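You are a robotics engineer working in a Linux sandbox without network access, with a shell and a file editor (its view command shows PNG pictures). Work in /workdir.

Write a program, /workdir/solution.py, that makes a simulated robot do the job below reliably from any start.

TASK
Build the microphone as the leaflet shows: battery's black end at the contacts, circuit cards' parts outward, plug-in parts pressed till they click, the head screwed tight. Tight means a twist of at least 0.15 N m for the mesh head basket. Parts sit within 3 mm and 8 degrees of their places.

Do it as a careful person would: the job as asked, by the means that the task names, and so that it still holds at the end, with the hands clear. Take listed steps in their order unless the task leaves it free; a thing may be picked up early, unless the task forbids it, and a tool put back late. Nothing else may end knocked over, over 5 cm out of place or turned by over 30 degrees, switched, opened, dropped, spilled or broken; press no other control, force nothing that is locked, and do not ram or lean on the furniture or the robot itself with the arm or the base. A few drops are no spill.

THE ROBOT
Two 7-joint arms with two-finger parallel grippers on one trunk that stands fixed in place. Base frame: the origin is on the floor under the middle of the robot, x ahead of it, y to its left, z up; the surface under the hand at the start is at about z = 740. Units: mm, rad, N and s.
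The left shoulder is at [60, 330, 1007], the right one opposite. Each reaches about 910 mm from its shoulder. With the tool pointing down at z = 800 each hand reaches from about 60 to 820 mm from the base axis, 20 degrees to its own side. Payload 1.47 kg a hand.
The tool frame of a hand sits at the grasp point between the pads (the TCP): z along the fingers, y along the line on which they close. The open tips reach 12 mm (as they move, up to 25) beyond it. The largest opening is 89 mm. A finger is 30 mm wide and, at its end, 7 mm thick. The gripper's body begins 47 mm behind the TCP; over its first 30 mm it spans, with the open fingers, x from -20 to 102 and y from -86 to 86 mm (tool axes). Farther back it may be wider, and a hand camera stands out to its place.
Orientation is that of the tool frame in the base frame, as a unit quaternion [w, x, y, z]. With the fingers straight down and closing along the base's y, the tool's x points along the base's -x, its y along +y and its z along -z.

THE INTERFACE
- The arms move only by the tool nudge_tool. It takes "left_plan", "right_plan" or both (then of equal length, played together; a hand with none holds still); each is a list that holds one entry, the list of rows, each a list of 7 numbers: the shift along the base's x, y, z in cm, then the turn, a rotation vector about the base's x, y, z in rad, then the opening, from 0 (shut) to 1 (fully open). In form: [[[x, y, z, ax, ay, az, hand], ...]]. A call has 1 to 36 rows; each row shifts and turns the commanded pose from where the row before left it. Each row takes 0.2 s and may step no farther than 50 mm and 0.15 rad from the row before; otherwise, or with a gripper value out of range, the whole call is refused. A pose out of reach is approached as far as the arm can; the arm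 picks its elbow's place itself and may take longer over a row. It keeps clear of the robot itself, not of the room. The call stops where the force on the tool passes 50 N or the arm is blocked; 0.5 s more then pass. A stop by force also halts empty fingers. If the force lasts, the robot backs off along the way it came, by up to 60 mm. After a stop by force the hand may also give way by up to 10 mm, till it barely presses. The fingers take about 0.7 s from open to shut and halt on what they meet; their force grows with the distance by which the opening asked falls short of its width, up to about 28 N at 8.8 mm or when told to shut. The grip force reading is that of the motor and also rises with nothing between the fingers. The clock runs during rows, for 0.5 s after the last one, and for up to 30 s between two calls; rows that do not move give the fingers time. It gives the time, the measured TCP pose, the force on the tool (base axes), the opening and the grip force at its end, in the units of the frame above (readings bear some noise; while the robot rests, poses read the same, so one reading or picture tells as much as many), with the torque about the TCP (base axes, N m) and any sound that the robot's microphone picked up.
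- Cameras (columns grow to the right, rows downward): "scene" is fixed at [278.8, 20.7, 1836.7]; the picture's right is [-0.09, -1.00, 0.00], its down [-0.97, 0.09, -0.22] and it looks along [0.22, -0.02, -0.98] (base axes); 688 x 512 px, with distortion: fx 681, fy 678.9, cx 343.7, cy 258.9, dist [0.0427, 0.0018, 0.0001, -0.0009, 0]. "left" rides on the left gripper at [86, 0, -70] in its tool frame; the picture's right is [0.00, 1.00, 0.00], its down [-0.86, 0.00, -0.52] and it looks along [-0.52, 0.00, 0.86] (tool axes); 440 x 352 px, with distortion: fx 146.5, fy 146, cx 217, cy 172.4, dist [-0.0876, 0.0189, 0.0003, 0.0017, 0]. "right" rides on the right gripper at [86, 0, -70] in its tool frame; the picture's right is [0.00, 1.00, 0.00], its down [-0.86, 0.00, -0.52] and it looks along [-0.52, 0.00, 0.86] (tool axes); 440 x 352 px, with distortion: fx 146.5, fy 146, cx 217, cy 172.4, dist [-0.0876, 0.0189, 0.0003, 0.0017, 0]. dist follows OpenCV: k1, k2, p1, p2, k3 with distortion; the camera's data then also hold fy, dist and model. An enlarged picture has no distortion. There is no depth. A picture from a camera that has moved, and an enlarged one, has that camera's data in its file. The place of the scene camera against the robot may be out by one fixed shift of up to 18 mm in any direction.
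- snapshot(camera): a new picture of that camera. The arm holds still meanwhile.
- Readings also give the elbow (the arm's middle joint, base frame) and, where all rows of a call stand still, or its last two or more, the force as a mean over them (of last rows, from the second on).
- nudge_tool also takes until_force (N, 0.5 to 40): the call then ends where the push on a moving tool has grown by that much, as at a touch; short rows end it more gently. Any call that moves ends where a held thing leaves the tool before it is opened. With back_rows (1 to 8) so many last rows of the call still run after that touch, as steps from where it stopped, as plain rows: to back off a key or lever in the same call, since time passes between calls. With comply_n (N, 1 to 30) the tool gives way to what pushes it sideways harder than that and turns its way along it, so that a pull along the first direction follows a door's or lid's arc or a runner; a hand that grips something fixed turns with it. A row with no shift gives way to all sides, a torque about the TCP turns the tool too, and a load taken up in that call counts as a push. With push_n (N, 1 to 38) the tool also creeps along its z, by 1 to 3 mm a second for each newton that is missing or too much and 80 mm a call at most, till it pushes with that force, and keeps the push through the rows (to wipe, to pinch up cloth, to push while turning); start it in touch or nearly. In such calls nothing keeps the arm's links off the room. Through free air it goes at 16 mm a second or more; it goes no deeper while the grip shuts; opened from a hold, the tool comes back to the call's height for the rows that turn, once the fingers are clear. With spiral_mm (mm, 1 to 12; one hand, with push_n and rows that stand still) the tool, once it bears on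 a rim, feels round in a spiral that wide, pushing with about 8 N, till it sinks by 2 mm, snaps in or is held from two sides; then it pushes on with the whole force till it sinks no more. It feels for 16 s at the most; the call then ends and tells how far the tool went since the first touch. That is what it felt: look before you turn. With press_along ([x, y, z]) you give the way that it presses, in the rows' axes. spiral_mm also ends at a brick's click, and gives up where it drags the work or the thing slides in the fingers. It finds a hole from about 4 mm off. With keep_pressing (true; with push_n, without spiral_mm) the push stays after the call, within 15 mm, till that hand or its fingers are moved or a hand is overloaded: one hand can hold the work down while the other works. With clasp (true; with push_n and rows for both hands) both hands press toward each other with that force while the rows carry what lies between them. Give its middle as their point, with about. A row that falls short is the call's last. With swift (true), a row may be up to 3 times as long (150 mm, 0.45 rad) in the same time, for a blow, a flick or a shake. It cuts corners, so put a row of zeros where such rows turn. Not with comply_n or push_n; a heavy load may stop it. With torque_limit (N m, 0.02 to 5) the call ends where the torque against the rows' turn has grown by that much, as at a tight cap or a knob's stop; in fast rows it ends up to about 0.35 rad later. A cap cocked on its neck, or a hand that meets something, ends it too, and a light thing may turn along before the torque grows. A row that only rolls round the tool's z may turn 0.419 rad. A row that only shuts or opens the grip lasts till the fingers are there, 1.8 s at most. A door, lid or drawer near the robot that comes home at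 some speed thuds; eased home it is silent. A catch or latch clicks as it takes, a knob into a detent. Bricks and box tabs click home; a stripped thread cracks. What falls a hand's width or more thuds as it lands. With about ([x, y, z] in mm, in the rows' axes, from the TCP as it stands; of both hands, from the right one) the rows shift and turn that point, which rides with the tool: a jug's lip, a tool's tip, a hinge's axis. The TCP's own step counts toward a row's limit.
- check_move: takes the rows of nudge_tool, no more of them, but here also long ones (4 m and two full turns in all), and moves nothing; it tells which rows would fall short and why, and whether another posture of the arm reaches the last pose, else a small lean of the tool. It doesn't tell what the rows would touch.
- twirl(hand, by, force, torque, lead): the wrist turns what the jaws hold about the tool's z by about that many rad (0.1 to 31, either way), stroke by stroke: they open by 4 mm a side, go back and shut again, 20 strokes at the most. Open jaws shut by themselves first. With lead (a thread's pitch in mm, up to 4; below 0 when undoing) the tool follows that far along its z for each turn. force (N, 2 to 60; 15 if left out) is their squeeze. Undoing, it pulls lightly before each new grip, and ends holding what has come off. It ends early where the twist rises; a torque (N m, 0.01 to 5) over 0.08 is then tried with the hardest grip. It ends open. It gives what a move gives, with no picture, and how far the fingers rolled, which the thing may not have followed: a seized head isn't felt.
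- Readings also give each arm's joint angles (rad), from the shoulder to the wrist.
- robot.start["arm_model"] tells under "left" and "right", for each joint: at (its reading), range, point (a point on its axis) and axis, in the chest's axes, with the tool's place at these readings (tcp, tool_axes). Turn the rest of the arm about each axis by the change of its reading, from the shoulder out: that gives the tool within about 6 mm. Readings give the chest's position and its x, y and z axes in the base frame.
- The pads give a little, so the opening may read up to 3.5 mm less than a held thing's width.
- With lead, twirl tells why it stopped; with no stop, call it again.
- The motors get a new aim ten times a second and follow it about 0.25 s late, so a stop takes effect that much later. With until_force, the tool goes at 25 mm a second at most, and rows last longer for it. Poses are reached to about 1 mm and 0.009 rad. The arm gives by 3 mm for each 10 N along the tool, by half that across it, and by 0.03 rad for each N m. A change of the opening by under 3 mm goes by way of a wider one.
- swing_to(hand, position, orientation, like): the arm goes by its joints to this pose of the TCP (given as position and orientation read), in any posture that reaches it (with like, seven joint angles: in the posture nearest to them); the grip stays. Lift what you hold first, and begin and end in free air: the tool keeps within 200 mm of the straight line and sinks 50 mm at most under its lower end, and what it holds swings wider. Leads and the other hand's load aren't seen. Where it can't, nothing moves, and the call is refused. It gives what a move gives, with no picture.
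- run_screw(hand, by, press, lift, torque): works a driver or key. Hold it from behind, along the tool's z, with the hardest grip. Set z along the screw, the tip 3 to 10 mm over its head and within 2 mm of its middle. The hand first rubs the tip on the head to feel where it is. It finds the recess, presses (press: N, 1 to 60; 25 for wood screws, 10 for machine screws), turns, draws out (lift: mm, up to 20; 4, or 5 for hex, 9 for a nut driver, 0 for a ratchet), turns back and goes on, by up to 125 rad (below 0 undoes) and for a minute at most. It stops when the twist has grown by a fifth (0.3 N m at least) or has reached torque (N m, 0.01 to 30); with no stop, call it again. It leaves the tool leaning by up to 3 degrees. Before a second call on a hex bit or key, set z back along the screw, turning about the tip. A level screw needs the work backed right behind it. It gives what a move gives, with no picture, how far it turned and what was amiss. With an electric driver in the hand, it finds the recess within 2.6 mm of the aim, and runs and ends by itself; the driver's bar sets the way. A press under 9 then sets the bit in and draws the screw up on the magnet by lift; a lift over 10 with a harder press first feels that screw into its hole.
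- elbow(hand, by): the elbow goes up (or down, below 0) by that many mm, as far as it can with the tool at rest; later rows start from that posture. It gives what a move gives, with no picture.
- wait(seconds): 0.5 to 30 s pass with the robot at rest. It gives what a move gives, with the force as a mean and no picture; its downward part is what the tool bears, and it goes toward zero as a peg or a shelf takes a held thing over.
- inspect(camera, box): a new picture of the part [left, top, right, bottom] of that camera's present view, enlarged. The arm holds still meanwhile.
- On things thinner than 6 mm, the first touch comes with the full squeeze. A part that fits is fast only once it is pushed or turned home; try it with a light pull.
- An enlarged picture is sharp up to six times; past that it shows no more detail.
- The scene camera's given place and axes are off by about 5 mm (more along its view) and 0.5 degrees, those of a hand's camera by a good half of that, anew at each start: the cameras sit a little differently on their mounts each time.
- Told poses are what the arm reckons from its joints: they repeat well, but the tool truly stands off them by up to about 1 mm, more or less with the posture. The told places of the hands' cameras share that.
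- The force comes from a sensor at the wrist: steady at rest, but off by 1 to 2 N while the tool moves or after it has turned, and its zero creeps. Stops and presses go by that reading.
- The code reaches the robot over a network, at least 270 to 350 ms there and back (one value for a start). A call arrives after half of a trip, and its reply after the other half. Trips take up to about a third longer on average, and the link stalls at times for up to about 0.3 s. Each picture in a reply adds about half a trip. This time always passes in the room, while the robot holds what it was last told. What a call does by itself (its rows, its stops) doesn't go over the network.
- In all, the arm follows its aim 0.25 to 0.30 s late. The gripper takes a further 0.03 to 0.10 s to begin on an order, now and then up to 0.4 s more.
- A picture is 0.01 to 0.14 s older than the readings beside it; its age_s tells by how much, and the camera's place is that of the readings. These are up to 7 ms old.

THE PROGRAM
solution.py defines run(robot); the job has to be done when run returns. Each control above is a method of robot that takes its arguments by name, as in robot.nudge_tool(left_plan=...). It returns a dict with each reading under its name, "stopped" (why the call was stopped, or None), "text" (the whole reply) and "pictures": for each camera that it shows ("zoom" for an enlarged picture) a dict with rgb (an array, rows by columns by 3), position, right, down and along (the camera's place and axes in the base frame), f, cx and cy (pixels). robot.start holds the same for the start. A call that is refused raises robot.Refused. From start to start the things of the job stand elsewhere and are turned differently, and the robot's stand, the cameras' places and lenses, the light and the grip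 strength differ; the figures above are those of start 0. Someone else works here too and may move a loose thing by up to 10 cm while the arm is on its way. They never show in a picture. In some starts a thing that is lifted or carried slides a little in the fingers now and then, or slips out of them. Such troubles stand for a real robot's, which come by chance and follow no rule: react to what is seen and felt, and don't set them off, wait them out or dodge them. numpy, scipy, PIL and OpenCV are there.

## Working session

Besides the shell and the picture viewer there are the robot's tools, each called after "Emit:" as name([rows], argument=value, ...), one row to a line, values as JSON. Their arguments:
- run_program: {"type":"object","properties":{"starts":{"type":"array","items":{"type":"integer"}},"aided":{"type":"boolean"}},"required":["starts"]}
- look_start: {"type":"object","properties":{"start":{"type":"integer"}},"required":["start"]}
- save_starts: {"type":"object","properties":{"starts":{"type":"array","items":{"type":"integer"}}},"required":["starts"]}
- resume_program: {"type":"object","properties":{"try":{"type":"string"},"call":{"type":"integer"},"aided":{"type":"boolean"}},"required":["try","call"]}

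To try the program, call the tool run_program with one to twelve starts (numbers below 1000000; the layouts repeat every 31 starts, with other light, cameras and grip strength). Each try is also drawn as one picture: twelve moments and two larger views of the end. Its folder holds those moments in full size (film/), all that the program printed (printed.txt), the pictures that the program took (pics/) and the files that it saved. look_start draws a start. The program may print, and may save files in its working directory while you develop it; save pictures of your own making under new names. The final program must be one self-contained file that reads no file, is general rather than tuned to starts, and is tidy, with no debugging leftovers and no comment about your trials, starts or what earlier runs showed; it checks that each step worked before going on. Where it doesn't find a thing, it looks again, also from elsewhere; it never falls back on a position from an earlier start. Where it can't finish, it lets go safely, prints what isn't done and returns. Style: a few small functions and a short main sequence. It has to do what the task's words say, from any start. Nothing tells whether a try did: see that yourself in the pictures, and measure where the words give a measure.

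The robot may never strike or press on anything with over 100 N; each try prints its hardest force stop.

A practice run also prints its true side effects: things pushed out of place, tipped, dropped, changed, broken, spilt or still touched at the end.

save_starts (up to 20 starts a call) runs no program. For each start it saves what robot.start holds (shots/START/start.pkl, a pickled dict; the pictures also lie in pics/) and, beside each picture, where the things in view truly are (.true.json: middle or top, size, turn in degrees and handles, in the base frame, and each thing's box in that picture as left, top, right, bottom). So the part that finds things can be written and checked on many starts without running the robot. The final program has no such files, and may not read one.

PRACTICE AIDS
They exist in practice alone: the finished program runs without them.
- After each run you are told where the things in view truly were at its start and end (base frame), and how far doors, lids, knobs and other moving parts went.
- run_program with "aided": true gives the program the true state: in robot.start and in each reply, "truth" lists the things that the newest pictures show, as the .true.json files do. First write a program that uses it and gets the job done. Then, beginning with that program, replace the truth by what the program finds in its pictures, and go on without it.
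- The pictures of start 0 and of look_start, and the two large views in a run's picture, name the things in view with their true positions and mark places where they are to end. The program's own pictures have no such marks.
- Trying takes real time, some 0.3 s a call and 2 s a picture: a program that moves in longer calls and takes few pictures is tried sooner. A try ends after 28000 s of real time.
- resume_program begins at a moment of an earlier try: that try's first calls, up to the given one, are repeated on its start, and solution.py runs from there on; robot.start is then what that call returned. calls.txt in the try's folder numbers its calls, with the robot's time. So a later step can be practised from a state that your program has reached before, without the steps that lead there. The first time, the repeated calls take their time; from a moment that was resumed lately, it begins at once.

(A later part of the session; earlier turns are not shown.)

```bash
cd /workdir && cat src/a_geometry.py src/b_shapes.py
```

```text
"""Builds the studio microphone kit in the leaflet's order.

The parts are found by fitting their shapes to the pictures, picked with the grip that has most
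room, and set in by feel. Lengths are in mm; a pose is a 4 x 4 matrix in the robot's base frame.
"""
import os; os.environ["OMP_NUM_THREADS"] = os.environ["OPENBLAS_NUM_THREADS"] = "1" #DEV
import contextlib
import copy
import functools
import itertools
from collections import namedtuple

import cv2
import numpy as np
from scipy.linalg import block_diag
from scipy.optimize import linprog
from scipy.spatial import ConvexHull, cKDTree
from scipy.spatial.transform import Rotation

X, Y, Z = np.eye(3)


# ---------------------------------------------------------------- poses

def pose(position=(0, 0, 0), rotation=None):
    T = np.eye(4)
    T[:3, 3] = position
    if rotation is not None:
        T[:3, :3] = rotation
    return T


def turn(axis, degrees):
    return pose(rotation=Rotation.from_rotvec(np.radians(degrees) * np.asarray(axis, float)).as_matrix())


def inverse(T):
    return pose(-T[:3, :3].T @ T[:3, 3], T[:3, :3].T)


def place(T, points):
    return np.asarray(points) @ T[:3, :3].T + T[:3, 3]


def shifted(T, shift):
    return pose(T[:3, 3] + shift, T[:3, :3])


def nudged(T, step, pivot=(0, 0, 0)):
    """T moved by step (a shift and a rotation vector, in the outer frame) about its own point pivot."""
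    R = Rotation.from_rotvec(step[3:]).as_matrix()
    centre = place(T, pivot)
    return pose(centre + step[:3] - R @ centre, R) @ T


def difference(A, B, pivot=(0, 0, 0)):
    """The step that nudges A to B."""
    return np.r_[place(B, pivot) - place(A, pivot), Rotation.from_matrix(B[:3, :3] @ A[:3, :3].T).as_rotvec()]


def norm(v):
    return np.linalg.norm(v, axis=-1)


def unit(v):
    return v / np.maximum(norm(v), 1e-9)[..., None]


def angle(a, b):
    return np.degrees(np.arccos(np.clip(unit(np.asarray(a, float)) @ unit(np.asarray(b, float)), -1, 1)))


def heading(v):
    return np.degrees(np.arctan2(v[1], v[0]))


def backed(T, distance):
    return T @ pose(-distance * Z)


# ---------------------------------------------------------------- shapes

def box(width, depth, z0, z1, x=0.0, y=0.0, tip=0.0):
    """Corners of a box; tip chamfers its lower end."""
    levels = [(z0, tip), (z0 + tip, 0), (z1, 0)] if tip else [(z0, 0), (z1, 0)]
    return np.array([(x + a * (width / 2 - cut), y + b * (depth / 2 - cut), z)
                     for z, cut in levels for a in (-1, 1) for b in (-1, 1)])


def lathe(*profile, x=0.0, y=0.0, sides=40):
    """Corners of a round body with these (diameter, height) rings."""
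    a = np.arange(sides) * 2 * np.pi / sides
    return np.vstack([np.c_[x + d / 2 * np.cos(a), y + d / 2 * np.sin(a), np.full(sides, z)] for d, z in profile])


def drum(diameter, z0, z1, x=0.0, y=0.0):
    return lathe((diameter, z0), (diameter, z1), x=x, y=y, sides=40 if diameter > 12 else 16)


def bore(diameter, z0, z1, lower=0.0, upper=0.0):
    """A round hole with a chamfer of these sizes at its lower and upper end."""
    rings = [(diameter + 2 * lower, z0), (diameter, z0 + lower), (diameter, z1 - upper), (diameter + 2 * upper, z1)]
    return [lathe(a, b) for a, b in zip(rings, rings[1:]) if b[1] > a[1]]


def wheel(diameter, y0, y1, z, x=0.0):
    """Corners of a drum whose axis runs along y."""
    return drum(diameter, y0, y1, x, z)[:, [0, 2, 1]]


class Hull:
    """A convex body, given by its corners."""

    def __init__(self, corners):
        self.hull = ConvexHull(corners)
        self.planes = np.unique(self.hull.equations.round(5), axis=0)

    def depth(self, points):
        """How far the points lie inside; below zero outside."""
        return -(points @ self.planes[:, :3].T + self.planes[:, 3]).max(axis=1)

    def cut(self, starts, ways):
        """Where rays enter and leave; a ray that misses leaves before it enters."""
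        slope = ways @ self.planes[:, :3].T
        slope[np.abs(slope) < 1e-9] = 1e-9
        t = -(starts @ self.planes[:, :3].T + self.planes[:, 3]) / slope
        return np.where(slope < 0, t, -np.inf).max(axis=1), np.where(slope > 0, t, np.inf).min(axis=1)

    def edges(self, step):
        """Rows of point, direction, the normals to both sides and the length stood for."""
        hull, rows = self.hull, []
        for i, (facet, neighbours) in enumerate(zip(hull.simplices, hull.neighbors)):
            for k, j in enumerate(neighbours):
                first, second = hull.equations[i, :3], hull.equations[j, :3]
                if j > i and first @ second < 0.9999:
                    a, b = hull.points[np.delete(facet, k)]
                    n = max(1, round(norm(b - a) / step))
                    rows += [np.r_[a + (b - a) * (m + 0.5) / n, unit(b - a), first, second, norm(b - a) / n]
                             for m in range(n)]
        return np.array(rows)

    def skin(self, step):
        """Rows of point and normal, spread evenly over the surface."""
        a, b, c = self.hull.points[self.hull.simplices].transpose(1, 0, 2)
        areas = np.cumsum(norm(np.cross(b - a, c - a)) / 2)
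        facet = np.searchsorted(areas, np.arange(step ** 2 / 2, areas[-1], step ** 2))
        count = np.arange(len(facet))[:, None]
        s, t = np.sqrt(count * 0.7548777 % 1), count * 0.5698403 % 1
        return np.c_[a[facet] + s * (b - a)[facet] + s * t * (c - b)[facet], self.hull.equations[facet, :3]]


class Piece:
    """A convex body of one paint, less some convex holes."""

    def __init__(self, paint, corners, *holes):
        self.paint, self.corners = paint, corners
        self.body, self.holes = Hull(corners), [Hull(hole) for hole in holes]
        self.centre = (corners.min(axis=0) + corners.max(axis=0)) / 2
        self.radius = norm(corners - self.centre).max()

    def moved(self, T):
        return Piece(self.paint, place(T, self.corners), *[place(T, hole.hull.points) for hole in self.holes])

    def holds(self, points):
        inside = self.body.depth(points) > 0
        for hole in self.holes:
            inside &= hole.depth(points) < -0.01
        return inside

    def blocks(self, starts, ways):
        """Which rays meet this piece."""
        hit = np.zeros(len(starts), bool)
        near = np.flatnonzero(norm(np.cross(self.centre - starts, ways)) < self.radius)
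        enter, leave = self.body.cut(starts[near], ways[near])
        enter = np.maximum(enter, 0.3)
        gaps = [hole.cut(starts[near], ways[near]) for hole in self.holes]
        for first, last in gaps + gaps[::-1]:
            enter = np.where((first < enter + 0.1) & (last > enter), last, enter)
        hit[near] = leave > enter + 0.1
        return hit

    def edges(self, step):
        """The body's edges, the holes' mouths and the lines where two holes join."""
        rows = [self.body.edges(step)]
        for k, hole in enumerate(self.holes):
            rows[0] = rows[0][hole.depth(rows[0][:, :3]) < -0.01]
            rim = hole.edges(step)
            depth = -(rim[:, :3] @ self.body.planes[:, :3].T + self.body.planes[:, 3])
            mouth = (np.sum(np.abs(depth) < 0.01, axis=1) == 1) & (depth.min(axis=1) > -0.01)
            joint = np.abs(self.holes[k - 1].depth(rim[:, :3])) < (0.01 if k else 0)
            rim[:, 6:9] = np.where(mouth[:, None], self.body.planes[depth.argmin(axis=1), :3], -rim[:, 6:9] - rim[:, 9:12])
            rim[:, 9:12] = 0
            rows.append(rim[mouth | joint])
        return np.vstack(rows)

    def skin(self, step):
        rows = np.vstack([self.body.skin(step)] + [hole.skin(step) * [1, 1, 1, -1, -1, -1] for hole in self.holes])
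        return rows[self.holds(rows[:, :3] - 0.05 * rows[:, 3:])]


class Shape:
    """A rigid thing made of pieces, with points on its edges and on its surface."""

    def __init__(self, *pieces):
        self.pieces = pieces
        self.corners = np.vstack([piece.corners for piece in pieces])
        low, high = self.corners.min(axis=0), self.corners.max(axis=0)
        self.centre, self.size = (low + high) / 2, high - low
        self.radius = norm(self.corners - self.centre).max()
        self.step = float(np.clip(self.radius / 11, 1.3, 4.0))
        edges = [piece.edges(min(self.step, 2.0)) for piece in pieces]
        for k, earlier in enumerate(edges):
            for later in edges[k + 1:]:
                later[cKDTree(earlier[:, :3]).query(later[:, :3])[0] < 0.8, 12] *= 0.3
        self.edges = np.vstack(edges)
        skins = [piece.skin(self.step) for piece in pieces]
        skin = np.vstack(skins)
        bare = ~np.any([piece.holds(skin[:, :3] + 0.05 * skin[:, 3:]) for piece in pieces], axis=0)
        self.skin = skin[bare]
        self.points = np.vstack([self.skin[:, :3], self.edges[:, :3]])
        self.paints = np.repeat([piece.paint for piece in pieces], [len(rows) for rows in skins])[bare]

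    def hides(self, points, eye):
        ways = unit(eye - points)
        return np.any([piece.blocks(points, ways) for piece in self.pieces], axis=0)

    def outline(self, eye):
        """The rows of the edge points that show from eye: creases and the silhouette."""
        rows = self.edges
        way = eye - rows[:, :3]
        first, second = np.sum(rows[:, 6:9] * way, axis=1) > 0, np.sum(rows[:, 9:12] * way, axis=1) > 0
        crease = np.sum(rows[:, 6:9] * rows[:, 9:12], axis=1) < 0.75
        rows = rows[(first != second) | (crease & first)]
        return rows[~self.hides(rows[:, :3], eye)]

    def face(self, eye):
        """The rows of the surface points that show from eye, their paints and the areas that they show."""
        slant = np.sum(self.skin[:, 3:] * unit(eye - self.skin[:, :3]), axis=1)
        seen = np.flatnonzero(slant > 0.05)
        seen = seen[~self.hides(self.skin[seen, :3], eye)]
        return self.skin[seen], self.paints[seen], slant[seen] * self.step ** 2


# ---------------------------------------------------------------- the kit

def rounded(width, depth, radius, z0, z1):
    return np.vstack([lathe((2 * radius, z0), (2 * radius, z1), x=a * (width / 2 - radius), y=b * (depth / 2 - radius),
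                            sides=16) for a in (-1, 1) for b in (-1, 1)])


TABLE = 740.0
TOP = 24.0  # height of the desk base's top face
MAT = np.array([845.0, 325.5, 9.0])

SHAPES = {
    "base": Shape(
        Piece("slate", rounded(199.3, 169.3, 18, 1, TOP)),
        Piece("steel", drum(25.9, TOP, TOP + 14, y=40), box(16.7, 8.6, TOP, TOP + 14, y=40)),
        Piece("steel", box(23.6, 16.7, TOP, TOP + 14, y=-45), box(12.8, 6.7, TOP, TOP + 14, y=-45)),
        Piece("grey", np.vstack([box(8, 8, TOP, TOP + 6.5, 66, 5), box(5.4, 5.4, TOP, TOP + 9, 66, 5)])),
        Piece("steel", lathe((5.9, TOP), (5.9, TOP + 12), (3.7, TOP + 15), x=66, y=-48, sides=16)),
        Piece("steel", lathe((11.6, TOP), (11.6, TOP + 1.8), x=66, y=-48, sides=6)),
        Piece("slate", box(33.4, 16.4, TOP, TOP + 12, -66, -4.65), box(27.6, 13.5, TOP, TOP + 12, -66, -6.1)),
        Piece("slate", box(33.4, 16.4, TOP, TOP + 12, -66, -45.35), box(27.6, 13.5, TOP, TOP + 12, -66, -43.9))),
    "battery": Shape(
        Piece("yellow", box(26.1, 33.6, 0, 16.4, y=-7.5)),
        Piece("black", box(26.1, 10.4, 0, 16.4, y=14.5)),
        Piece("steel", wheel(7.8, 19.7, 24.2, 8.3, -6.4)),
        Piece("steel", wheel(6.2, 19.7, 24.2, 8.3, 6.4))),
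    "rubber ring": Shape(Piece("red", drum(43.3, 0, 13), *bore(27, 0, 13, 1.5, 1.5))),
    "mute cap": Shape(Piece("red", box(17.5, 17.5, 0, 14.7), box(8.5, 8.5, 0, 9))),
    "gain knob": Shape(Piece("steel", lathe((25.3, 0), (25.3, 12), (24.2, 16.6), (22.5, 17.7)), drum(7.5, 0, 12))),
    "battery cover": Shape(Piece("grey", box(40.6, 63.6, 0, 21.5), box(35, 58.2, 0, 19))),
    "frame": Shape(
        Piece("steel", box(16, 8, 0, 12, tip=2)),
        Piece("steel", lathe((36, 12), (46.8, 24.2), (48, 32.2))),
        Piece("steel", lathe((41.2, 32.2), (41.2, 36.6), (37, 38.3))),
        *[Piece("gold", box(7.1, 15.9, 38.3, 104, x=14.7 * side), box(3, 2.7, 38.3, 104, 12.65 * side, 4.2),
                box(3, 2.7, 38.3, 104, 12.65 * side, -4.2)) for side in (-1, 1)],
        *[Piece("steel", lathe((3.5, 104), (3.5, 110), (1.6, 112), x=16.45 * side, sides=12)) for side in (-1, 1)]),
    "card": Shape(
        Piece("green", box(27.7, 1.9, 0, 62)),
        Piece("blue", drum(5.4, 20, 32, 5.7, -3.8)),
        Piece("red", box(9, 4.9, 20, 31, -3.1, -3.4)),
        Piece("black", box(14, 2, 37, 43, y=-1.95))),
    "tube": Shape(Piece("teal", drum(47.9, 0, 72), *bore(42, 0, 72, 1.2, 1.2))),
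    "deck": Shape(
        Piece("steel", drum(51.7, 0, 4), drum(4.3, 0, 4, 16.45), drum(4.3, 0, 4, -16.45)),
        Piece("steel", drum(43.1, 4, 18.8), drum(39, 4, 18.8)),
        Piece("steel", box(18.5, 13.7, 4, 13), box(10.7, 6.7, 4, 13))),
    "saddle": Shape(
        Piece("black", box(10, 6, 0, 8, tip=1.8)),
        Piece("black", box(17.7, 12.9, 8, 24.9), box(8.7, 4.7, 17, 24.9))),
    "capsule": Shape(
        Piece("gold", box(8, 4, 0, 6.9, tip=1.3)),
        Piece("gold", box(13.8, 8.9, 6.9, 11.5)),
        Piece("steel", wheel(29.7, -4.5, 4.5, 25.1)),
        Piece("gold", wheel(22.9, -4.7, 4.7, 25.1))),
    "brass ring": Shape(Piece("gold", drum(51.5, 0, 7.9), *bore(44.6, 0, 7.9, 1.2, 1.2))),
    "basket": Shape(
        Piece("steel", drum(51.4, 0, 11.9), *bore(44.8, 0, 11.9, 1.4)),
        Piece("mesh", drum(50.2, 11.9, 56.8), drum(44.8, 11.9, 56.8)),
        Piece("steel", lathe((50.2, 56.8), (49, 60.5), (46.3, 64), (39.4, 68), (28, 71), (10, 72.7)))),
    "pop filter": Shape(
        Piece("black", box(12, 6, 0, 12, tip=1.8)),
        Piece("black", box(19.2, 13.4, 12, 44)),
        Piece("black", drum(7.5, 44, 109)),
        Piece("black", wheel(89.7, -4.9, 4.9, 153), wheel(77.4, -4.9, -1, 153), wheel(77.4, 1, 4.9, 153))),
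    "mat": Shape(Piece("mat", box(*MAT[:2], -1, 0))),
    "holders": Shape(
        *[Piece("wood", box(41.8, 16, 0, 13.7, x, 105), box(29, 3, 0, 13.7, x, 105)) for x in (-260, -335)],
        Piece("wood", box(40, 40, 0, 13.7, -175, 100), box(17, 9, 0, 13.7, -175, 100)),
        Piece("wood", box(25.6, 21.6, 0, 9, -375, 0), box(11, 7, 0, 9, -375, 0)),
        Piece("wood", box(25.6, 21.6, 0, 8.6, -330, -90), box(9, 5, 0, 8.6, -330, -90)),
        Piece("wood", drum(50, 0, 12, 185, 5)), Piece("wood", drum(40, 12, 18.5, 185, 5)),
        Piece("wood", box(40, 34, 0, 13.7, 320, 65), box(13, 7, 0, 13.7, 320, 65))),
    "leaflet": Shape(Piece("paper", place(turn(X, -20), box(420, 3, 0, 297)))),
}
MAT_WITH_HOLDERS = Shape(*SHAPES["mat"].pieces, *SHAPES["holders"].pieces)


class Setback(Exception):
    """A step did not work out."""


class Thing:
    def __init__(self, kind, T=None):
        self.kind, self.shape, self.pose = kind, SHAPES[kind], T
        self.quality, self.examined, self.not_at = 0.0, False, []

    @property
    def centre(self):
        return place(self.pose, self.shape.centre)

    @property
    def corners(self):
        return place(self.pose, self.shape.corners)


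class Floor:
    """What things rest on: the table and the mat and, if its pose is given, the desk base and the holders."""

    def __init__(self, mat, base=None):
        self.mat, self.slabs = mat, [(mat, MAT)]
        blocks = [(mat, piece) for piece in SHAPES["holders"].pieces] + [(base, SHAPES["base"].pieces[0])]
        for T, piece in blocks if base is not None else ():
            size = np.ptp(piece.corners, axis=0)
            self.slabs.append((T @ pose(piece.centre + size[2] / 2 * Z), size))

    def height(self, points, margin=0.0):
        """The height under these points, with all slabs widened by margin."""
        z = self.mat[2, 3] - MAT[2]
        for T, size in self.slabs:
            x, y, above = np.moveaxis(place(inverse(T), points), -1, 0)
            z = np.where((np.abs(x) < size[0] / 2 + margin) & (np.abs(y) < size[1] / 2 + margin), points[..., 2] - above, z)
        return z


# A pinch: a frame in the part whose x is the closing line, the width there, and the patch that the
# pads may hold (from, to along the frame's y; from, to along its z).
Pinch = namedtuple("Pinch", "frame width across heights")
# A part: how many turns about its axis look alike (0 if round), its weight in N, the height of its
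# centre of mass, and its pinches.
Part = namedtuple("Part", "turns weight middle pinches")
FRONT, SIDE = np.eye(4), turn(Z, 90)


def all_round(width, heights, step):
    return [Pinch(turn(Z, degrees), width, (0, 0), heights) for degrees in range(0, 180, step)]


def endwise(length, across, along):
    return Pinch(pose(length / 2 * Z) @ turn(Y, 90), length, across, along)


PARTS = {
    "base": Part(1, 8.0, 12, []),
    "battery": Part(1, 0.5, 8, [Pinch(FRONT, 26.4, (-23, 19), (1, 15.5)), Pinch(SIDE, 48.7, (-9, 9), (5, 12)),
                                endwise(16.6, (-23, 19), (-12, 12))]),
    "rubber ring": Part(0, 0.15, 6.5, [Pinch(FRONT, 43.7, (0, 0), (0, 13))]),
    "mute cap": Part(4, 0.05, 8, [Pinch(FRONT, 17.8, (-8, 8), (0, 14.5)), endwise(14.8, (-8, 8), (-8, 8))]),
    "gain knob": Part(0, 0.2, 9, [Pinch(FRONT, 25.3, (0, 0), (0, 12))]),
    "battery cover": Part(2, 0.2, 14, [Pinch(FRONT, 40.6, (-31, 31), (0, 21)), Pinch(SIDE, 63.6, (-20, 20), (0, 21))]),
    "frame": Part(2, 1.2, 38, [Pinch(SIDE, 16, (-18, 18), (40, 104)), Pinch(FRONT, 36.5, (-8, 8), (40, 104)),
                               *all_round(48, (24.2, 32.2), 20)]),
    "card": Part(1, 0.1, 30, [Pinch(SIDE, 2, (-14, 14), (50, 62)), Pinch(FRONT, 27.8, (-1, 1), (14, 62)),
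                              Pinch(pose(0.4 * X), 16.1, (-5, -2), (20, 31))]),
    "tube": Part(0, 1.0, 36, [Pinch(FRONT, 48, (0, 0), (0, 72))]),
    "deck": Part(2, 0.6, 6, [*all_round(43, (5, 18.5), 15), *all_round(51.8, (0, 4), 45)]),
    "saddle": Part(2, 0.05, 15, [Pinch(SIDE, 13, (-8.5, 8.5), (8, 25)), Pinch(FRONT, 17.8, (-6, 6), (8, 25)),
                                 endwise(25, (-3, 3), (-4, 4))]),
    "capsule": Part(2, 0.2, 23, [Pinch(SIDE, 9.8, (-10, 10), (16, 36)), endwise(40, (-2, 2), (-2, 2)),
                                 *[Pinch(pose(25.1 * Z) @ turn(Y, a), 29.9, (-4.5, 4.5), (0, 0)) for a in (0, 20, 40)]]),
    "brass ring": Part(0, 0.4, 4, [Pinch(FRONT, 51.6, (0, 0), (0, 8))]),
    "basket": Part(0, 0.6, 36, [Pinch(FRONT, 50.8, (0, 0), (13, 58))]),
    "pop filter": Part(2, 0.4, 115, [Pinch(SIDE, 10, (-10, 10), (190, 197)), Pinch(SIDE, 14, (-9, 9), (12, 44)),
                                     Pinch(FRONT, 20, (-6, 6), (12, 44)), *all_round(7.6, (46, 106), 20)]),
}
REVERSIBLE = ("rubber ring", "tube", "brass ring")

# Where parts stand in their holders, on the mat.
HELD = [("card", pose((-260, 105.3, 0)) @ turn(X, 2)), ("card", pose((-335, 105.3, 0)) @ turn(X, 2)),
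        ("brass ring", pose((185, 5, 12))), ("pop filter", pose((320, 65, 2)))]

# A step of the leaflet: the part, its place on the base, how far above that it first touches, how
# far above it the fingers may let go (the least first), and whether it clicks.
Step = namedtuple("Step", "kind seat entry drops clicks")

STEPS = [
    Step("battery", pose((-66, -25.3, TOP)), 12, (6, 8), False),
    Step("rubber ring", pose((0, 40, TOP)), 14, (0,), False),
    Step("mute cap", pose((66, 5, TOP + 2)), 7, (0,), True),
    Step("gain knob", pose((66, -48, TOP + 3)), 12, (0,), True),
    Step("battery cover", pose((-66, -25, TOP)), 12, (0,), True),
    Step("frame", pose((0, 40, 26)), 12, (0,), True),
    Step("card", pose((0, 35.8, 64.3)), 66, (22, 34, 46), False),
    Step("card", pose((0, 44.2, 64.3)) @ turn(Z, 180), 66, (22, 34, 46), False),
    Step("tube", pose((0, 40, 58.2)), 76, (0,), False),
    Step("deck", pose((0, 40, 130)), 8, (0,), True),
    Step("saddle", pose((0, 40, 136)), 8, (0,), True),
    Step("capsule", pose((0, 40, 154)), 7, (0,), True),
    Step("brass ring", pose((0, 40, 134)), 15, (2,), False),
    Step("basket", pose((0, 40, 142)), 7, (7,), False),
    Step("pop filter", pose((0, -45, 26)), 12, (0,), True),
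]
```

```bash
cd /workdir && cat src/c_fit.py src/d_find.py
```

```text
# ---------------------------------------------------------------- fitting shapes to pictures

SIZE_WEIGHT = 1 / 0.2 ** 2  # rounded edges make a shape look smaller or larger by about 0.2 mm


class View:
    """A picture without distortion, and the pose of the camera that took it."""

    def __init__(self, rgb, camera, f, centre, tool, opening):
        self.rgb, self.camera, self.f, self.centre = rgb, camera, f, np.asarray(centre, float)
        self.tool, self.opening = tool, opening
        self.blockers = [(hand_shape(round(opening)), tool)]
        smooth = cv2.GaussianBlur(rgb.astype(np.float32), (0, 0), 1.0)
        vivid = 2 * smooth - smooth.mean(axis=2, keepdims=True)
        self.slopes = [cv2.Sobel(vivid, cv2.CV_32F, *d, ksize=1) / 2 for d in ((1, 0), (0, 1))]
        grain = np.percentile(norm(self.slopes[0][::3, ::3]), 30)
        self.faint = 0.5 + 1.5 * float(grain) + 0.012 * norm(cv2.blur(smooth, (7, 7)))

    @property
    def eye(self):
        return self.camera[:3, 3]

    def unblocked(self, count):
        """The same view with only so many of its blockers: the hand is the first, its load the second."""
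        view = copy.copy(self)
        view.blockers = self.blockers[:count]
        return view

    def project(self, points):
        local = place(inverse(self.camera), points)
        return self.centre + self.f * local[..., :2] / np.maximum(local[..., 2:], 1.0)

    def scale(self, point):
        """Pixels per mm at this point."""
        return self.f / max((point - self.eye) @ self.camera[:3, 2], 1.0)

    def on_level(self, pixels, z):
        """The points at height z that show at these pixels."""
        flat = (np.asarray(pixels, float) - self.centre) / self.f
        ways = np.concatenate([flat, np.ones_like(flat[..., :1])], axis=-1) @ self.camera[:3, :3].T
        return self.eye + ways * ((z - self.eye[2]) / ways[..., 2])[..., None]

    def mask(self, corners, margin=0.0):
        """The pixels that a convex body with these corners covers, widened by margin mm."""
        canvas = np.zeros(self.rgb.shape[:2], np.uint8)
        corners = corners[(corners - self.eye) @ self.camera[:3, 2] > 5]
        if len(corners):
            outline = cv2.convexHull(self.project(corners).round().astype(np.int32))
            cv2.fillConvexPoly(canvas, outline, 1)
            cv2.polylines(canvas, [outline], True, 1, int(2 * margin * min(self.scale(corners.mean(axis=0)), 10)) + 1)
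        return canvas > 0

    def shows(self, points, others=()):
        """Which points lie in the picture, hidden neither by the hand nor by the others (shape, pose)."""
        uv = self.project(points)
        seen = np.all((uv > 2) & (uv < np.array(self.rgb.shape[1::-1]) - 3), axis=1)
        for shape, T in [*self.blockers, *others]:
            centre = place(T, shape.centre)
            near = seen & (norm(np.cross(centre - points, unit(self.eye - points))) < shape.radius)
            if near.any():
                seen[near] = ~shape.hides(place(inverse(T), points[near]), place(inverse(T), self.eye))
        return seen

    def outline(self, shape, T, others=()):
        """The edge points of a shape that show: places, pixels, normals in the picture and lengths in mm."""
        rows = shape.outline(place(inverse(T), self.eye))
        rows = rows[self.shows(place(T, rows[:, :3]), others)]
        points = place(T, rows[:, :3])
        uv = self.project(points)
        along = (self.project(place(T, rows[:, :3] + 0.1 * rows[:, 3:6])) - uv) / 0.1
        lengths = rows[:, 12] * norm(along) / self.scale(place(T, shape.centre))
        return points, uv, unit(along)[:, ::-1] * [1, -1], lengths

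    def edges_near(self, uv, normals, reach):
        """For each pixel the offsets of the four clearest edges along its normal, and their clarity (0 to 1)."""
        steps = np.arange(-reach - 1, reach + 2)
        along = normals[:, ::-1] * [-1, 1]
        slope_x = slope_y = 0
        for aside in (-1.5, 0, 1.5):
            grid = ((uv + aside * along)[:, None] + steps[:, None] * normals[:, None]).astype(np.float32)
            slope_x = slope_x + cv2.remap(self.slopes[0], grid, None, cv2.INTER_LINEAR) / 3
            slope_y = slope_y + cv2.remap(self.slopes[1], grid, None, cv2.INTER_LINEAR) / 3
        across = norm(slope_x * normals[:, :1, None] + slope_y * normals[:, 1:, None])
        askew = norm(slope_x * along[:, :1, None] + slope_y * along[:, 1:, None])
        before, here, after = across[:, :-2], across[:, 1:-1], across[:, 2:]
        strength = np.maximum(here - askew[:, 1:-1], 0) * ((here >= before) & (here > after))
        strength /= cv2.remap(self.faint, grid, None, cv2.INTER_NEAREST, borderMode=cv2.BORDER_REPLICATE)[:, 1:-1]
        offsets = steps[1:-1] + np.clip((before - after) / np.minimum(2 * (before + after - 2 * here), -1e-6), -1, 1)
        best = np.argsort(-strength, axis=1)[:, :4]
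        strength = np.take_along_axis(strength, best, 1)
        return np.take_along_axis(offsets, best, 1), strength ** 2 / (strength ** 2 + 1)


def trust(shift, tilt, axes=np.eye(3), pivot=(0, 0, 0)):
    """Weights for a pose known to so many mm along, and degrees about, axes through pivot (from the centre)."""
    weights, lever = np.zeros((6, 6)), np.eye(6)
    lever[:3, 3:] = np.cross(np.eye(3), pivot).T
    weights[:3, :3] = axes @ np.diag(np.ones(3) / np.square(shift)) @ axes.T
    weights[3:, 3:] = axes @ np.diag(np.ones(3) / np.square(np.radians(tilt))) @ axes.T
    return lever.T @ weights @ lever


def match_edges(view, shape, T, others, reach):
    """Edges within reach (mm) of a shape's outline: offsets in mm, clarities, lengths, and how the
    outline shifts with a step of the shape, with its size and with a step of the camera in the tool's axes."""
    points, uv, normals, lengths = view.outline(shape, T, others)
    if not len(points):
        return np.zeros((0, 4)), np.zeros((0, 4)), lengths, np.zeros((0, 13))
    centre, R, tool_axes = place(T, shape.centre), view.camera[:3, :3], view.tool[:3, :3]
    scale = view.scale(centre)
    offsets, clarity = view.edges_near(uv, normals, int(max(3, reach * scale)))
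    flat = (uv - view.centre) / view.f
    way = np.c_[normals, -np.sum(normals * flat, axis=1)] @ R.T
    way *= (view.f / scale / ((points - view.eye) @ R[:, 2]))[:, None]
    slopes = np.c_[way, np.cross(points - centre, way), np.sum((points - centre) * way, axis=1) / shape.radius,
                   -way @ tool_axes, -np.cross(points - view.eye, way) @ tool_axes]
    return offsets / scale, clarity, lengths, slopes


def solve_step(matches, spreads, weights, pull):
    """The step that brings the outlines onto their edges, against a prior that pulls toward a step."""
    offsets, clarity, lengths, slopes = (np.concatenate(part) for part in zip(*matches))
    slopes, step = slopes[:, :len(pull)], np.zeros(len(pull))
    for spread in spreads:
        belief = clarity * np.exp(-0.5 * ((offsets - (slopes @ step)[:, None]) / spread) ** 2)
        belief *= (0.1 * lengths / (belief.sum(axis=1) + 0.15))[:, None] / max(spread, 0.3) ** 2
        step = np.linalg.solve(slopes.T @ (belief.sum(axis=1)[:, None] * slopes) + weights,
                               slopes.T @ (belief * offsets).sum(axis=1) + weights @ pull)
    return step


def edge_stages(views, point, reach):
    """Pairs of search reach and spreads, from coarse to as fine as the pictures allow."""
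    finest = max(0.22, 0.7 / max(view.scale(point) for view in views))
    widths = [w for w in (8.0, 4.0, 2.0, 1.0) if 2.5 * finest < w <= max(reach, 1.0)]
    return [(w * 1.5, np.geomspace(w / 2, w / 4, 6)) for w in widths] + [(4 * finest, [finest] * 6)]


def fit(shape, T, views, weights, others=(), reach=4.0, anchor=None):
    """The pose near T in which the shape's outline lies on the edges of the views."""
    anchor = T if anchor is None else anchor
    for width, spreads in edge_stages(views, place(T, shape.centre), reach):
        matches = [match_edges(view, shape, T, others, width) for view in views]
        pull = np.r_[difference(T, anchor, shape.centre), 0]
        T = nudged(T, solve_step(matches, spreads, block_diag(weights, SIZE_WEIGHT), pull)[:6], shape.centre)
    return T


def support(shape, T, views, others=()):
    """The share of the outline that lies on edges, and the length of the outline that shows."""
    found = total = 0.0
    for view in views:
        spread = max(0.35, 0.8 / view.scale(place(T, shape.centre)))
        offsets, clarity, lengths, _ = match_edges(view, shape, T, others, 2.5 * spread)
        found += lengths @ (clarity * np.exp(-0.5 * (offsets / spread) ** 2)).max(axis=1, initial=0)
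        total += lengths.sum()
    return found / max(total, 1.0), total


def fit_mount(shape, T, views, fingers):
    """The shape's pose, and the step (in the tool's axes) that corrects the camera that took all these views.

    The fingers are seen too, and the arm's told pose may be off a little in each view.
    """
    anchor, given, count = T, [view.camera for view in views], len(views)
    steps = np.zeros((count + 1, 6))
    weights = block_diag(trust(20, (0.4, 0.4, 5)), SIZE_WEIGHT, trust(3, 0.35), *[trust(0.5, 0.05)] * count)
    coarse, fine = edge_stages(views, T[:3, 3], 8.0), edge_stages(views, T[:3, 3], 2.0)
    for stage, (width, spreads) in enumerate(coarse + fine):
        matches = []
        for k, view in enumerate(views):
            *found, slopes = match_edges(view, shape, T, (), width)
            matches.append((*found, np.c_[slopes, np.kron(np.eye(count)[k], slopes[:, 7:])]))
            if stage >= len(coarse):
                bare = view.unblocked(0)
                bare.camera = remounted(given[k], view.tool, steps[0])
                *found, slopes = match_edges(bare, fingers, view.tool, (), width)
                matches.append((*found, np.c_[slopes * (np.arange(13) > 6), np.zeros((len(slopes), 6 * count))]))
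        step = solve_step(matches, spreads, weights, np.r_[difference(T, anchor, shape.centre), 0, -steps.ravel()])
        T, steps = nudged(T, step[:6], shape.centre), steps + step[7:].reshape(-1, 6)
        for view, camera, own in zip(views, given, steps[1:]):
            view.camera = remounted(camera, view.tool, steps[0] + own)
    return T, steps[0]


def remounted(camera, tool, step):
    return tool @ nudged(inverse(tool) @ camera, step)


# ---------------------------------------------------------------- finding things

# Brightness, redness and blueness of each paint against the mat's, and how widely they vary.
PAINTS = {
    "mat": ((-0.1, 0, 0), (0.35, 0.025, 0.03)),
    "table": ((0.1, 0.24, -0.15), (0.35, 0.035, 0.045)),
    "wood": ((-0.2, 0.33, -0.26), (0.4, 0.05, 0.07)),
    "paper": ((0.3, 0.16, 0.03), (0.3, 0.035, 0.045)),
    "slate": ((-0.5, 0.11, 0.1), (0.25, 0.035, 0.045)),
    "grey": ((0.1, 0.11, 0.1), (0.3, 0.035, 0.045)),
    "black": ((-0.95, 0.11, 0.06), (0.45, 0.055, 0.06)),
    "steel": ((0.2, 0.13, 0.05), (0.5, 0.04, 0.07)),
    "mesh": ((-0.5, 0.1, 0.01), (0.45, 0.08, 0.07)),
    "red": ((-0.6, 0.92, 0.02), (0.45, 0.25, 0.08)),
    "yellow": ((0.1, 0.31, -0.75), (0.35, 0.08, 0.35)),
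    "gold": ((0, 0.27, -0.55), (0.55, 0.12, 0.35)),
    "teal": ((-0.55, -0.4, 0.05), (0.45, 0.22, 0.08)),
    "green": ((-0.4, -0.2, -0.27), (0.35, 0.2, 0.1)),
    "blue": ((-0.5, -0.06, 0.44), (0.4, 0.1, 0.15)),
}
GLARE = np.array([(0.65, 0.13, 0.03), (0.2, 0.04, 0.06)])
GLARES = {"yellow": {0: 1, 0.5: 0.5}, "gold": {0: 1, 0.5: 0.3, 1: 0.2}, "steel": {0: 1, 1: 0.3}, "black": {0: 1, 0.3: 0.3},
          "red": {0: 1, 0.4: 0.3}, "teal": {0: 1, 0.4: 0.3}}
MIRRORS = ("steel", "gold")
LAYER = {paint: k for k, paint in enumerate(PAINTS)}
EDGE_WORTH = 5.0  # a millimetre of edge counts as much as so many square millimetres of paint
BENCH = np.array([[-600, -270], [460, 340]])  # where parts are sought, in the mat's frame

Guess = namedtuple("Guess", "score pose quality")


def tints(rgb):
    """Brightness, redness and blueness."""
    light = np.log(rgb.astype(np.float32) + 10)
    return np.stack([light[..., 1], light[..., 0] - light[..., 1], light[..., 2] - light[..., 1]], axis=-1)


def mat_tint(view):
    """The mat's tint in an overview: it is the greenest of the large, light surfaces."""
    tint = tints(cv2.blur(view.rgb, (5, 5))[::4, ::4]).reshape(-1, 3)
    tint = tint[tint[:, 0] > np.percentile(tint[:, 0], 75) - 0.8]
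    return np.median(tint[np.abs(tint[:, 1] - np.percentile(tint[:, 1], 15)) < 0.04], axis=0)


def paint_odds(tint, paint):
    """How likely a paint is to look like this, in plain light or with some glare on it."""
    odds, plain = 0, np.array(PAINTS[paint])
    for glare, chance in GLARES.get(paint, {0: 1}).items():
        mean, spread = np.float32(plain + glare * (GLARE - plain))
        odds += np.float32(chance / spread.prod()) * np.exp(-0.5 * np.sum(((tint - mean) / spread) ** 2, axis=-1))
    return odds


def weave(view, scale):
    """How much each pixel looks like fine mesh, from 0 to 1."""
    light = np.log(view.rgb.mean(axis=2, dtype=np.float32) + 10)
    ripple = np.abs(light - cv2.GaussianBlur(light, (0, 0), 1.2 * scale))
    ripple = cv2.medianBlur(np.uint8(np.minimum(ripple * 1000, 255)), int(5 * scale) | 1).astype(np.float32)
    return np.clip(ripple / (np.median(ripple) + 3) / 2 - 1, 0, 1)


def edge_map(view, radians, scale):
    """How clear an edge with this normal lies near each pixel, from 0 to 1."""
    (x, y), c, s = view.slopes, np.float32(np.cos(radians)), np.float32(np.sin(radians))
    strength = np.maximum(norm(c * x + s * y) - norm(c * y - s * x), 0) / view.faint
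    clarity = cv2.blur(strength ** 2 / (strength ** 2 + 2), (3, 3))
    return cv2.GaussianBlur(cv2.dilate(clarity, np.ones((int(scale) | 1,) * 2)), (0, 0), 0.6 * scale)


def large_patches(mask):
    """The pixels (column, row) of a mask's large patches."""
    mask = cv2.morphologyEx(mask.astype(np.uint8), cv2.MORPH_OPEN, np.ones((15, 15)))
    _, labels, stats, _ = cv2.connectedComponentsWithStats(mask)
    return np.argwhere((mask > 0) & (stats[labels, cv2.CC_STAT_AREA] > 20000))[:, ::-1]


class Sight:
    """What each pixel of a view tells, in per cent, for each paint and for edges of eight directions."""

    def __init__(self, view, white, point, base=None):
        self.view, scale = view, view.scale(point)
        tint = tints(cv2.GaussianBlur(view.rgb, (0, 0), 1.2)) - white
        for paint in ("mat", "table", "slate"):
            mean = np.array(PAINTS[paint][0])
            alike = norm(tint[..., 1:] - mean[1:]) < 0.04
            if alike.mean() > 0.08:
                tint[..., 0] -= np.median(tint[alike, 0]) - mean[0] - 0.1
                break
        woven = weave(view, scale)
        odds = [paint_odds(tint, paint) * (0.05 + 6 * woven if paint == "mesh" else 1) + 5 for paint in PAINTS]
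        ground, top = (odds[0] + odds[1] - 10) * (1 - 0.98 * woven) + 5, functools.reduce(np.maximum, odds)
        if base is not None:
            ground = np.where(view.mask(place(base, SHAPES["base"].pieces[0].corners)), odds[LAYER["slate"]], ground)
        self.bare = [(odds[k] == top) & (top > 100) for k in (0, 1)]
        self.maps = np.zeros((len(PAINTS) + 8, *top.shape), np.int8)
        for k, paint in enumerate(PAINTS):
            evidence = np.tanh(np.log(odds[k] / ground) / 3) - 0.7 * np.tanh(np.log(top / odds[k]) / 6)
            self.maps[k] = 100 * np.maximum(evidence, -0.2 if paint == "mesh" else -1)
        for k in range(8):
            self.maps[len(PAINTS) + k] = 100 * edge_map(view, k * np.pi / 8, scale) - 35
        self.free = np.ones(top.shape, bool)
        self.free[[0, -1]] = self.free[:, [0, -1]] = False
        for shape, T in view.blockers:
            self.cover(shape.pieces, T)

    def cover(self, pieces, T):
        """Strikes out the pixels that these pieces account for."""
        for piece in pieces:
            self.free &= ~self.view.mask(place(T, piece.corners), 1.0)

    def keep_to_table(self):
        pixels = large_patches(self.bare[0] | self.bare[1])
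        if len(pixels):
            self.free &= self.view.mask(self.view.on_level(cv2.convexHull(pixels.astype(np.int32))[:, 0], TABLE))

    def rate(self, shape, T, shifts=np.zeros((1, 2))):
        """How well the picture bears out a shape at T, shifted by each of these (x, y); and the best it could do."""
        view = self.view
        rows, paints, areas = shape.face(place(inverse(T), view.eye))
        areas *= np.where(np.isin(paints, MIRRORS) & (rows[:, 3:] @ T[2, :3] < 0.4), 0.3, 1)
        every = len(rows) // 400 + 1
        edge_points, _, normals, lengths = view.outline(shape, T)
        ways = np.round(np.arctan2(normals[:, 1], normals[:, 0]) * 8 / np.pi).astype(int) % 8
        points = np.vstack([place(T, rows[::every, :3]), edge_points])
        layers = np.r_[[LAYER[paint] for paint in paints[::every]], len(PAINTS) + ways].astype(int)
        weights = np.r_[areas[::every] * every, EDGE_WORTH * lengths]
        uv = view.project(points)
        uv = uv + np.einsum("sk,knc->snc", shifts, [view.project(points + way) - uv for way in (X, Y)])
        u, v = np.clip(uv.round(), 0, np.array(self.free.shape[::-1]) - 1).astype(int).transpose(2, 0, 1)
        return (self.maps[layers, v, u] * self.free[v, u]) @ weights / 100, weights.sum()

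    def seeds(self, shape, mat, count):
        """The places on the bench where this shape's paints gather."""
        view, paints = self.view, np.unique(shape.paints)
        evidence = np.maximum(self.maps[[LAYER[paint] for paint in paints]].max(axis=0), 0) * self.free / np.float32(100)
        pixels = np.stack(np.meshgrid(*[np.arange(0, size, 4) for size in self.free.shape[::-1]]), axis=-1)
        points = view.on_level(pixels, TABLE + 5 + np.median(shape.size) / 2)
        local = place(inverse(mat), points)[..., :2]
        evidence = cv2.blur(evidence, (4, 4))[::4, ::4] * np.all((local > BENCH[0]) & (local < BENCH[1]), axis=-1)
        spread = shape.radius * view.scale(points.mean(axis=(0, 1))) / 4
        heat = cv2.GaussianBlur(evidence, (0, 0), 0.45 * spread) - 0.6 * cv2.GaussianBlur(evidence, (0, 0), 1.3 * spread)
        peaks = (heat >= cv2.dilate(heat, np.ones((int(spread) | 1,) * 2))) & (heat > 0.25 * heat.max()) & (heat > 0.02)
        return points[peaks][np.argsort(-heat[peaks])[:count]]


def settle(kind, T, floor, margin=0.0):
    """The pose in which a part at T comes to rest."""
    middle = PARTS[kind].middle * Z
    for _ in range(5):
        points = place(T, np.vstack([SHAPES[kind].points, SHAPES[kind].corners]))
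        arms, heights = points - place(T, middle), points[:, 2] - floor.height(points, margin)
        low = heights < heights.min() + 0.2 * SHAPES[kind].radius
        rise, *tilt = linprog([1, 0, 0], -np.c_[np.ones(len(arms)), arms[:, 1], -arms[:, 0]][low], heights[low],
                              bounds=[(None, None), (-0.1, 0.1), (-0.1, 0.1)]).x
        T = nudged(T, np.r_[0, 0, rise, tilt, 0], middle)
    return T


@functools.cache
def rests(kind):
    """The ways in which a part can lie on a level floor, with its centre over the origin."""
    shape, turns = SHAPES[kind], PARTS[kind].turns
    rolls = range(0, 360 // turns if turns else 1, 30 if kind == "frame" else 90)
    sides = [turn(X, 90) @ turn(Z, roll) for roll in rolls] + [turn(X, 180)] * (kind not in (*REVERSIBLE, "battery"))
    found = []
    for side in [np.eye(4)] + sides * (kind != "base"):
        T = settle(kind, side, Floor(np.eye(4)))
        if angle(T[2, :3], side[2, :3]) < 20:
            repeats = turns if side[2, 2] ** 2 > 0.5 else 1 + (kind in REVERSIBLE)
            T = shifted(T, -place(T, shape.centre) * [1, 1, 0])
            found += [turn(Z, yaw) @ T for yaw in range(0, 360 // repeats if repeats else 1, 10)]
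    return found


def grid(reach, step):
    steps = np.arange(-(reach // step), reach // step + 1) * step
    return np.array(list(itertools.product(steps, steps)))


def best_shift(shape, T, sights, shifts):
    scores = sum(sight.rate(shape, T, shifts)[0] for sight in sights)
    return Guess(scores.max(), shifted(T, [*shifts[scores.argmax()], 0]), 0)


def judge(shape, T, sights, others=()):
    """A guess with its score, and that as a share of what a perfect picture would give."""
    share, length = support(shape, T, [sight.view for sight in sights], others)
    ratings = [sight.rate(shape, T) for sight in sights]
    score = max(0, sum(scores[0] for scores, _ in ratings) + EDGE_WORTH * (share - 0.4) * length)
    return Guess(score * (0.8 if T[2, 2] < -0.5 else 1), T, score / (sum(most for _, most in ratings) + 1))


def distinct(shape, poses, shift, radians, count):
    """The first of these poses that differ from one another."""
    chosen = []
    for T in poses:
        steps = [difference(T, other, shape.centre) for other in chosen]
        if len(chosen) < count and all(norm(step[:3]) > shift or norm(step[3:]) > radians for step in steps):
            chosen.append(T)
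    return chosen


def rest_fit(kind, T, views, floor, others=(), reach=4.0):
    """Fits a part that rests somewhere near T."""
    shape = SHAPES[kind]
    T = fit(shape, T, views, trust((9, 9, 3), (5, 5, 9)), others, reach)
    resting = settle(kind, T, floor, -1.0)
    step = difference(T, resting, shape.centre)
    resting = fit(shape, T, views, trust((5, 5, 0.5), (1, 1, 5)), others, 2.0, resting)
    if abs(step[2]) < 2.5 and norm(step[3:]) < 0.08:
        return resting
    propped = fit(shape, T, views, trust(3, 5), others, 2.0)
    return propped if support(shape, propped, views, others)[0] > support(shape, resting, views, others)[0] + 0.08 else resting


def search(kind, seed, sights, floor, others=(), tries=3):
    """Poses in which a part may lie near the point seed."""
    shape, views = SHAPES[kind], [sight.view for sight in sights]
    shifts = grid(0.35 * shape.radius + 5, 1.2 * shape.step)
    rough = [best_shift(shape, shifted(T, [*seed[:2], floor.height(seed)]), sights, shifts) for T in rests(kind)]
    rough = [guess.pose for guess in sorted(rough, key=lambda guess: -guess.score) if guess.score > 0]
    return [rest_fit(kind, resting, views, floor, others, 8.0 if kind == "base" else 4.0)
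            for T in distinct(shape, rough, shape.radius / 2, 0.45, tries)
            for resting in distinct(shape, [settle(kind, T, floor, margin) for margin in (-4, 4)], 2, 0.05, 2)]


def find_mat(sights):
    """The mat's pose, from overviews."""
    points = [sight.view.on_level(large_patches(sight.bare[0])[::5], TABLE + MAT[2]) for sight in sights]
    middle, size, degrees = cv2.minAreaRect(np.vstack(points)[:, :2].astype(np.float32))
    if np.abs(np.sort(size)[::-1] - MAT[:2]).max() > 60:
        raise Setback("the mat is not to be seen")
    ways = [pose((*middle, TABLE + MAT[2])) @ turn(Z, degrees + 90 * (size[0] < size[1]) + flip) for flip in (0, 180)]
    rough = max((best_shift(SHAPES["holders"], T, sights, grid(24, 3)) for T in ways), key=lambda guess: guess.score)
    return fit(MAT_WITH_HOLDERS, rough.pose, [sight.view for sight in sights], trust((9, 9, 0.1), (0.02, 0.02, 2)), reach=8.0)


def find_leaflet(sights, mat):
    guesses = [best_shift(SHAPES["leaflet"], mat @ pose((0, 260, -MAT[2])) @ turn(Z, yaw), sights, grid(170, 7))
               for yaw in range(-24, 25, 3)]
    return fit_leaflet(max(guesses, key=lambda guess: guess.score).pose, [sight.view for sight in sights])


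def fit_leaflet(T, views):
    shape, weights = SHAPES["leaflet"], trust((9, 9, 0.1), (0.5, 0.5, 3))
    fits = [fit(shape, T @ pose(aside * X), views, weights, reach=8.0) for aside in range(-30, 31, 10)]
    return max(fits, key=lambda T: support(shape, T, views)[0])


def weighed(part, guess):
    """A guess that counts for more where the part was last seen, and for less where it was sought in vain."""
    centre, odds = place(guess.pose, part.shape.centre), 0.7 if guess.pose[2, 2] < -0.5 else 1.0
    odds *= 0.3 ** sum(norm(centre - old) < 15 for old in part.not_at)
    odds *= 1.4 if part.pose is not None and norm(centre - part.centre) < 8 else 1.0
    return guess._replace(score=odds * guess.score)


def find_parts(parts, sights, floor):
    """Gives each part the pose in which it shows in the overviews, or none; the clearest goes first."""
    tried = {(part, sight): ([], []) for part in parts for sight in sights}
    for (part, sight), (_, poses) in tried.items():
        if part.pose is not None:
            poses.append(fit(part.shape, part.pose, [sight.view], trust((2, 2, 0.5), 1), reach=2.0))

    def best_guess(part, anew):
        guesses = [Guess(0, None, 0)]
        for sight in sights:
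            seeds, poses = tried[part, sight]
            for seed in sight.seeds(part.shape, floor.mat, 3) if anew else ():
                if all(norm(seed - old) > 8 for old in seeds):
                    seeds.append(seed)
                    poses += search(part.kind, seed, [sight], floor)
            guesses += [weighed(part, judge(part.shape, T, [sight])) for T in poses]
        best = max(guesses, key=lambda guess: guess.score * guess.quality)
        return best if anew or best.quality > 0.45 else best_guess(part, True)

    hopes = {part: best_guess(part, False) for part in parts}
    while hopes:
        part = max(hopes, key=lambda part: hopes[part].score * hopes[part].quality)
        hope, guess = hopes.pop(part), best_guess(part, False)
        if guess.score < 0.8 * hope.score:
            hopes[part] = guess
            continue
        part.pose, part.quality, part.examined = guess.pose if guess.quality > 0.08 else None, guess.quality, False
        for sight in sights if part.pose is not None else ():
            sight.cover(part.shape.pieces, part.pose)
```

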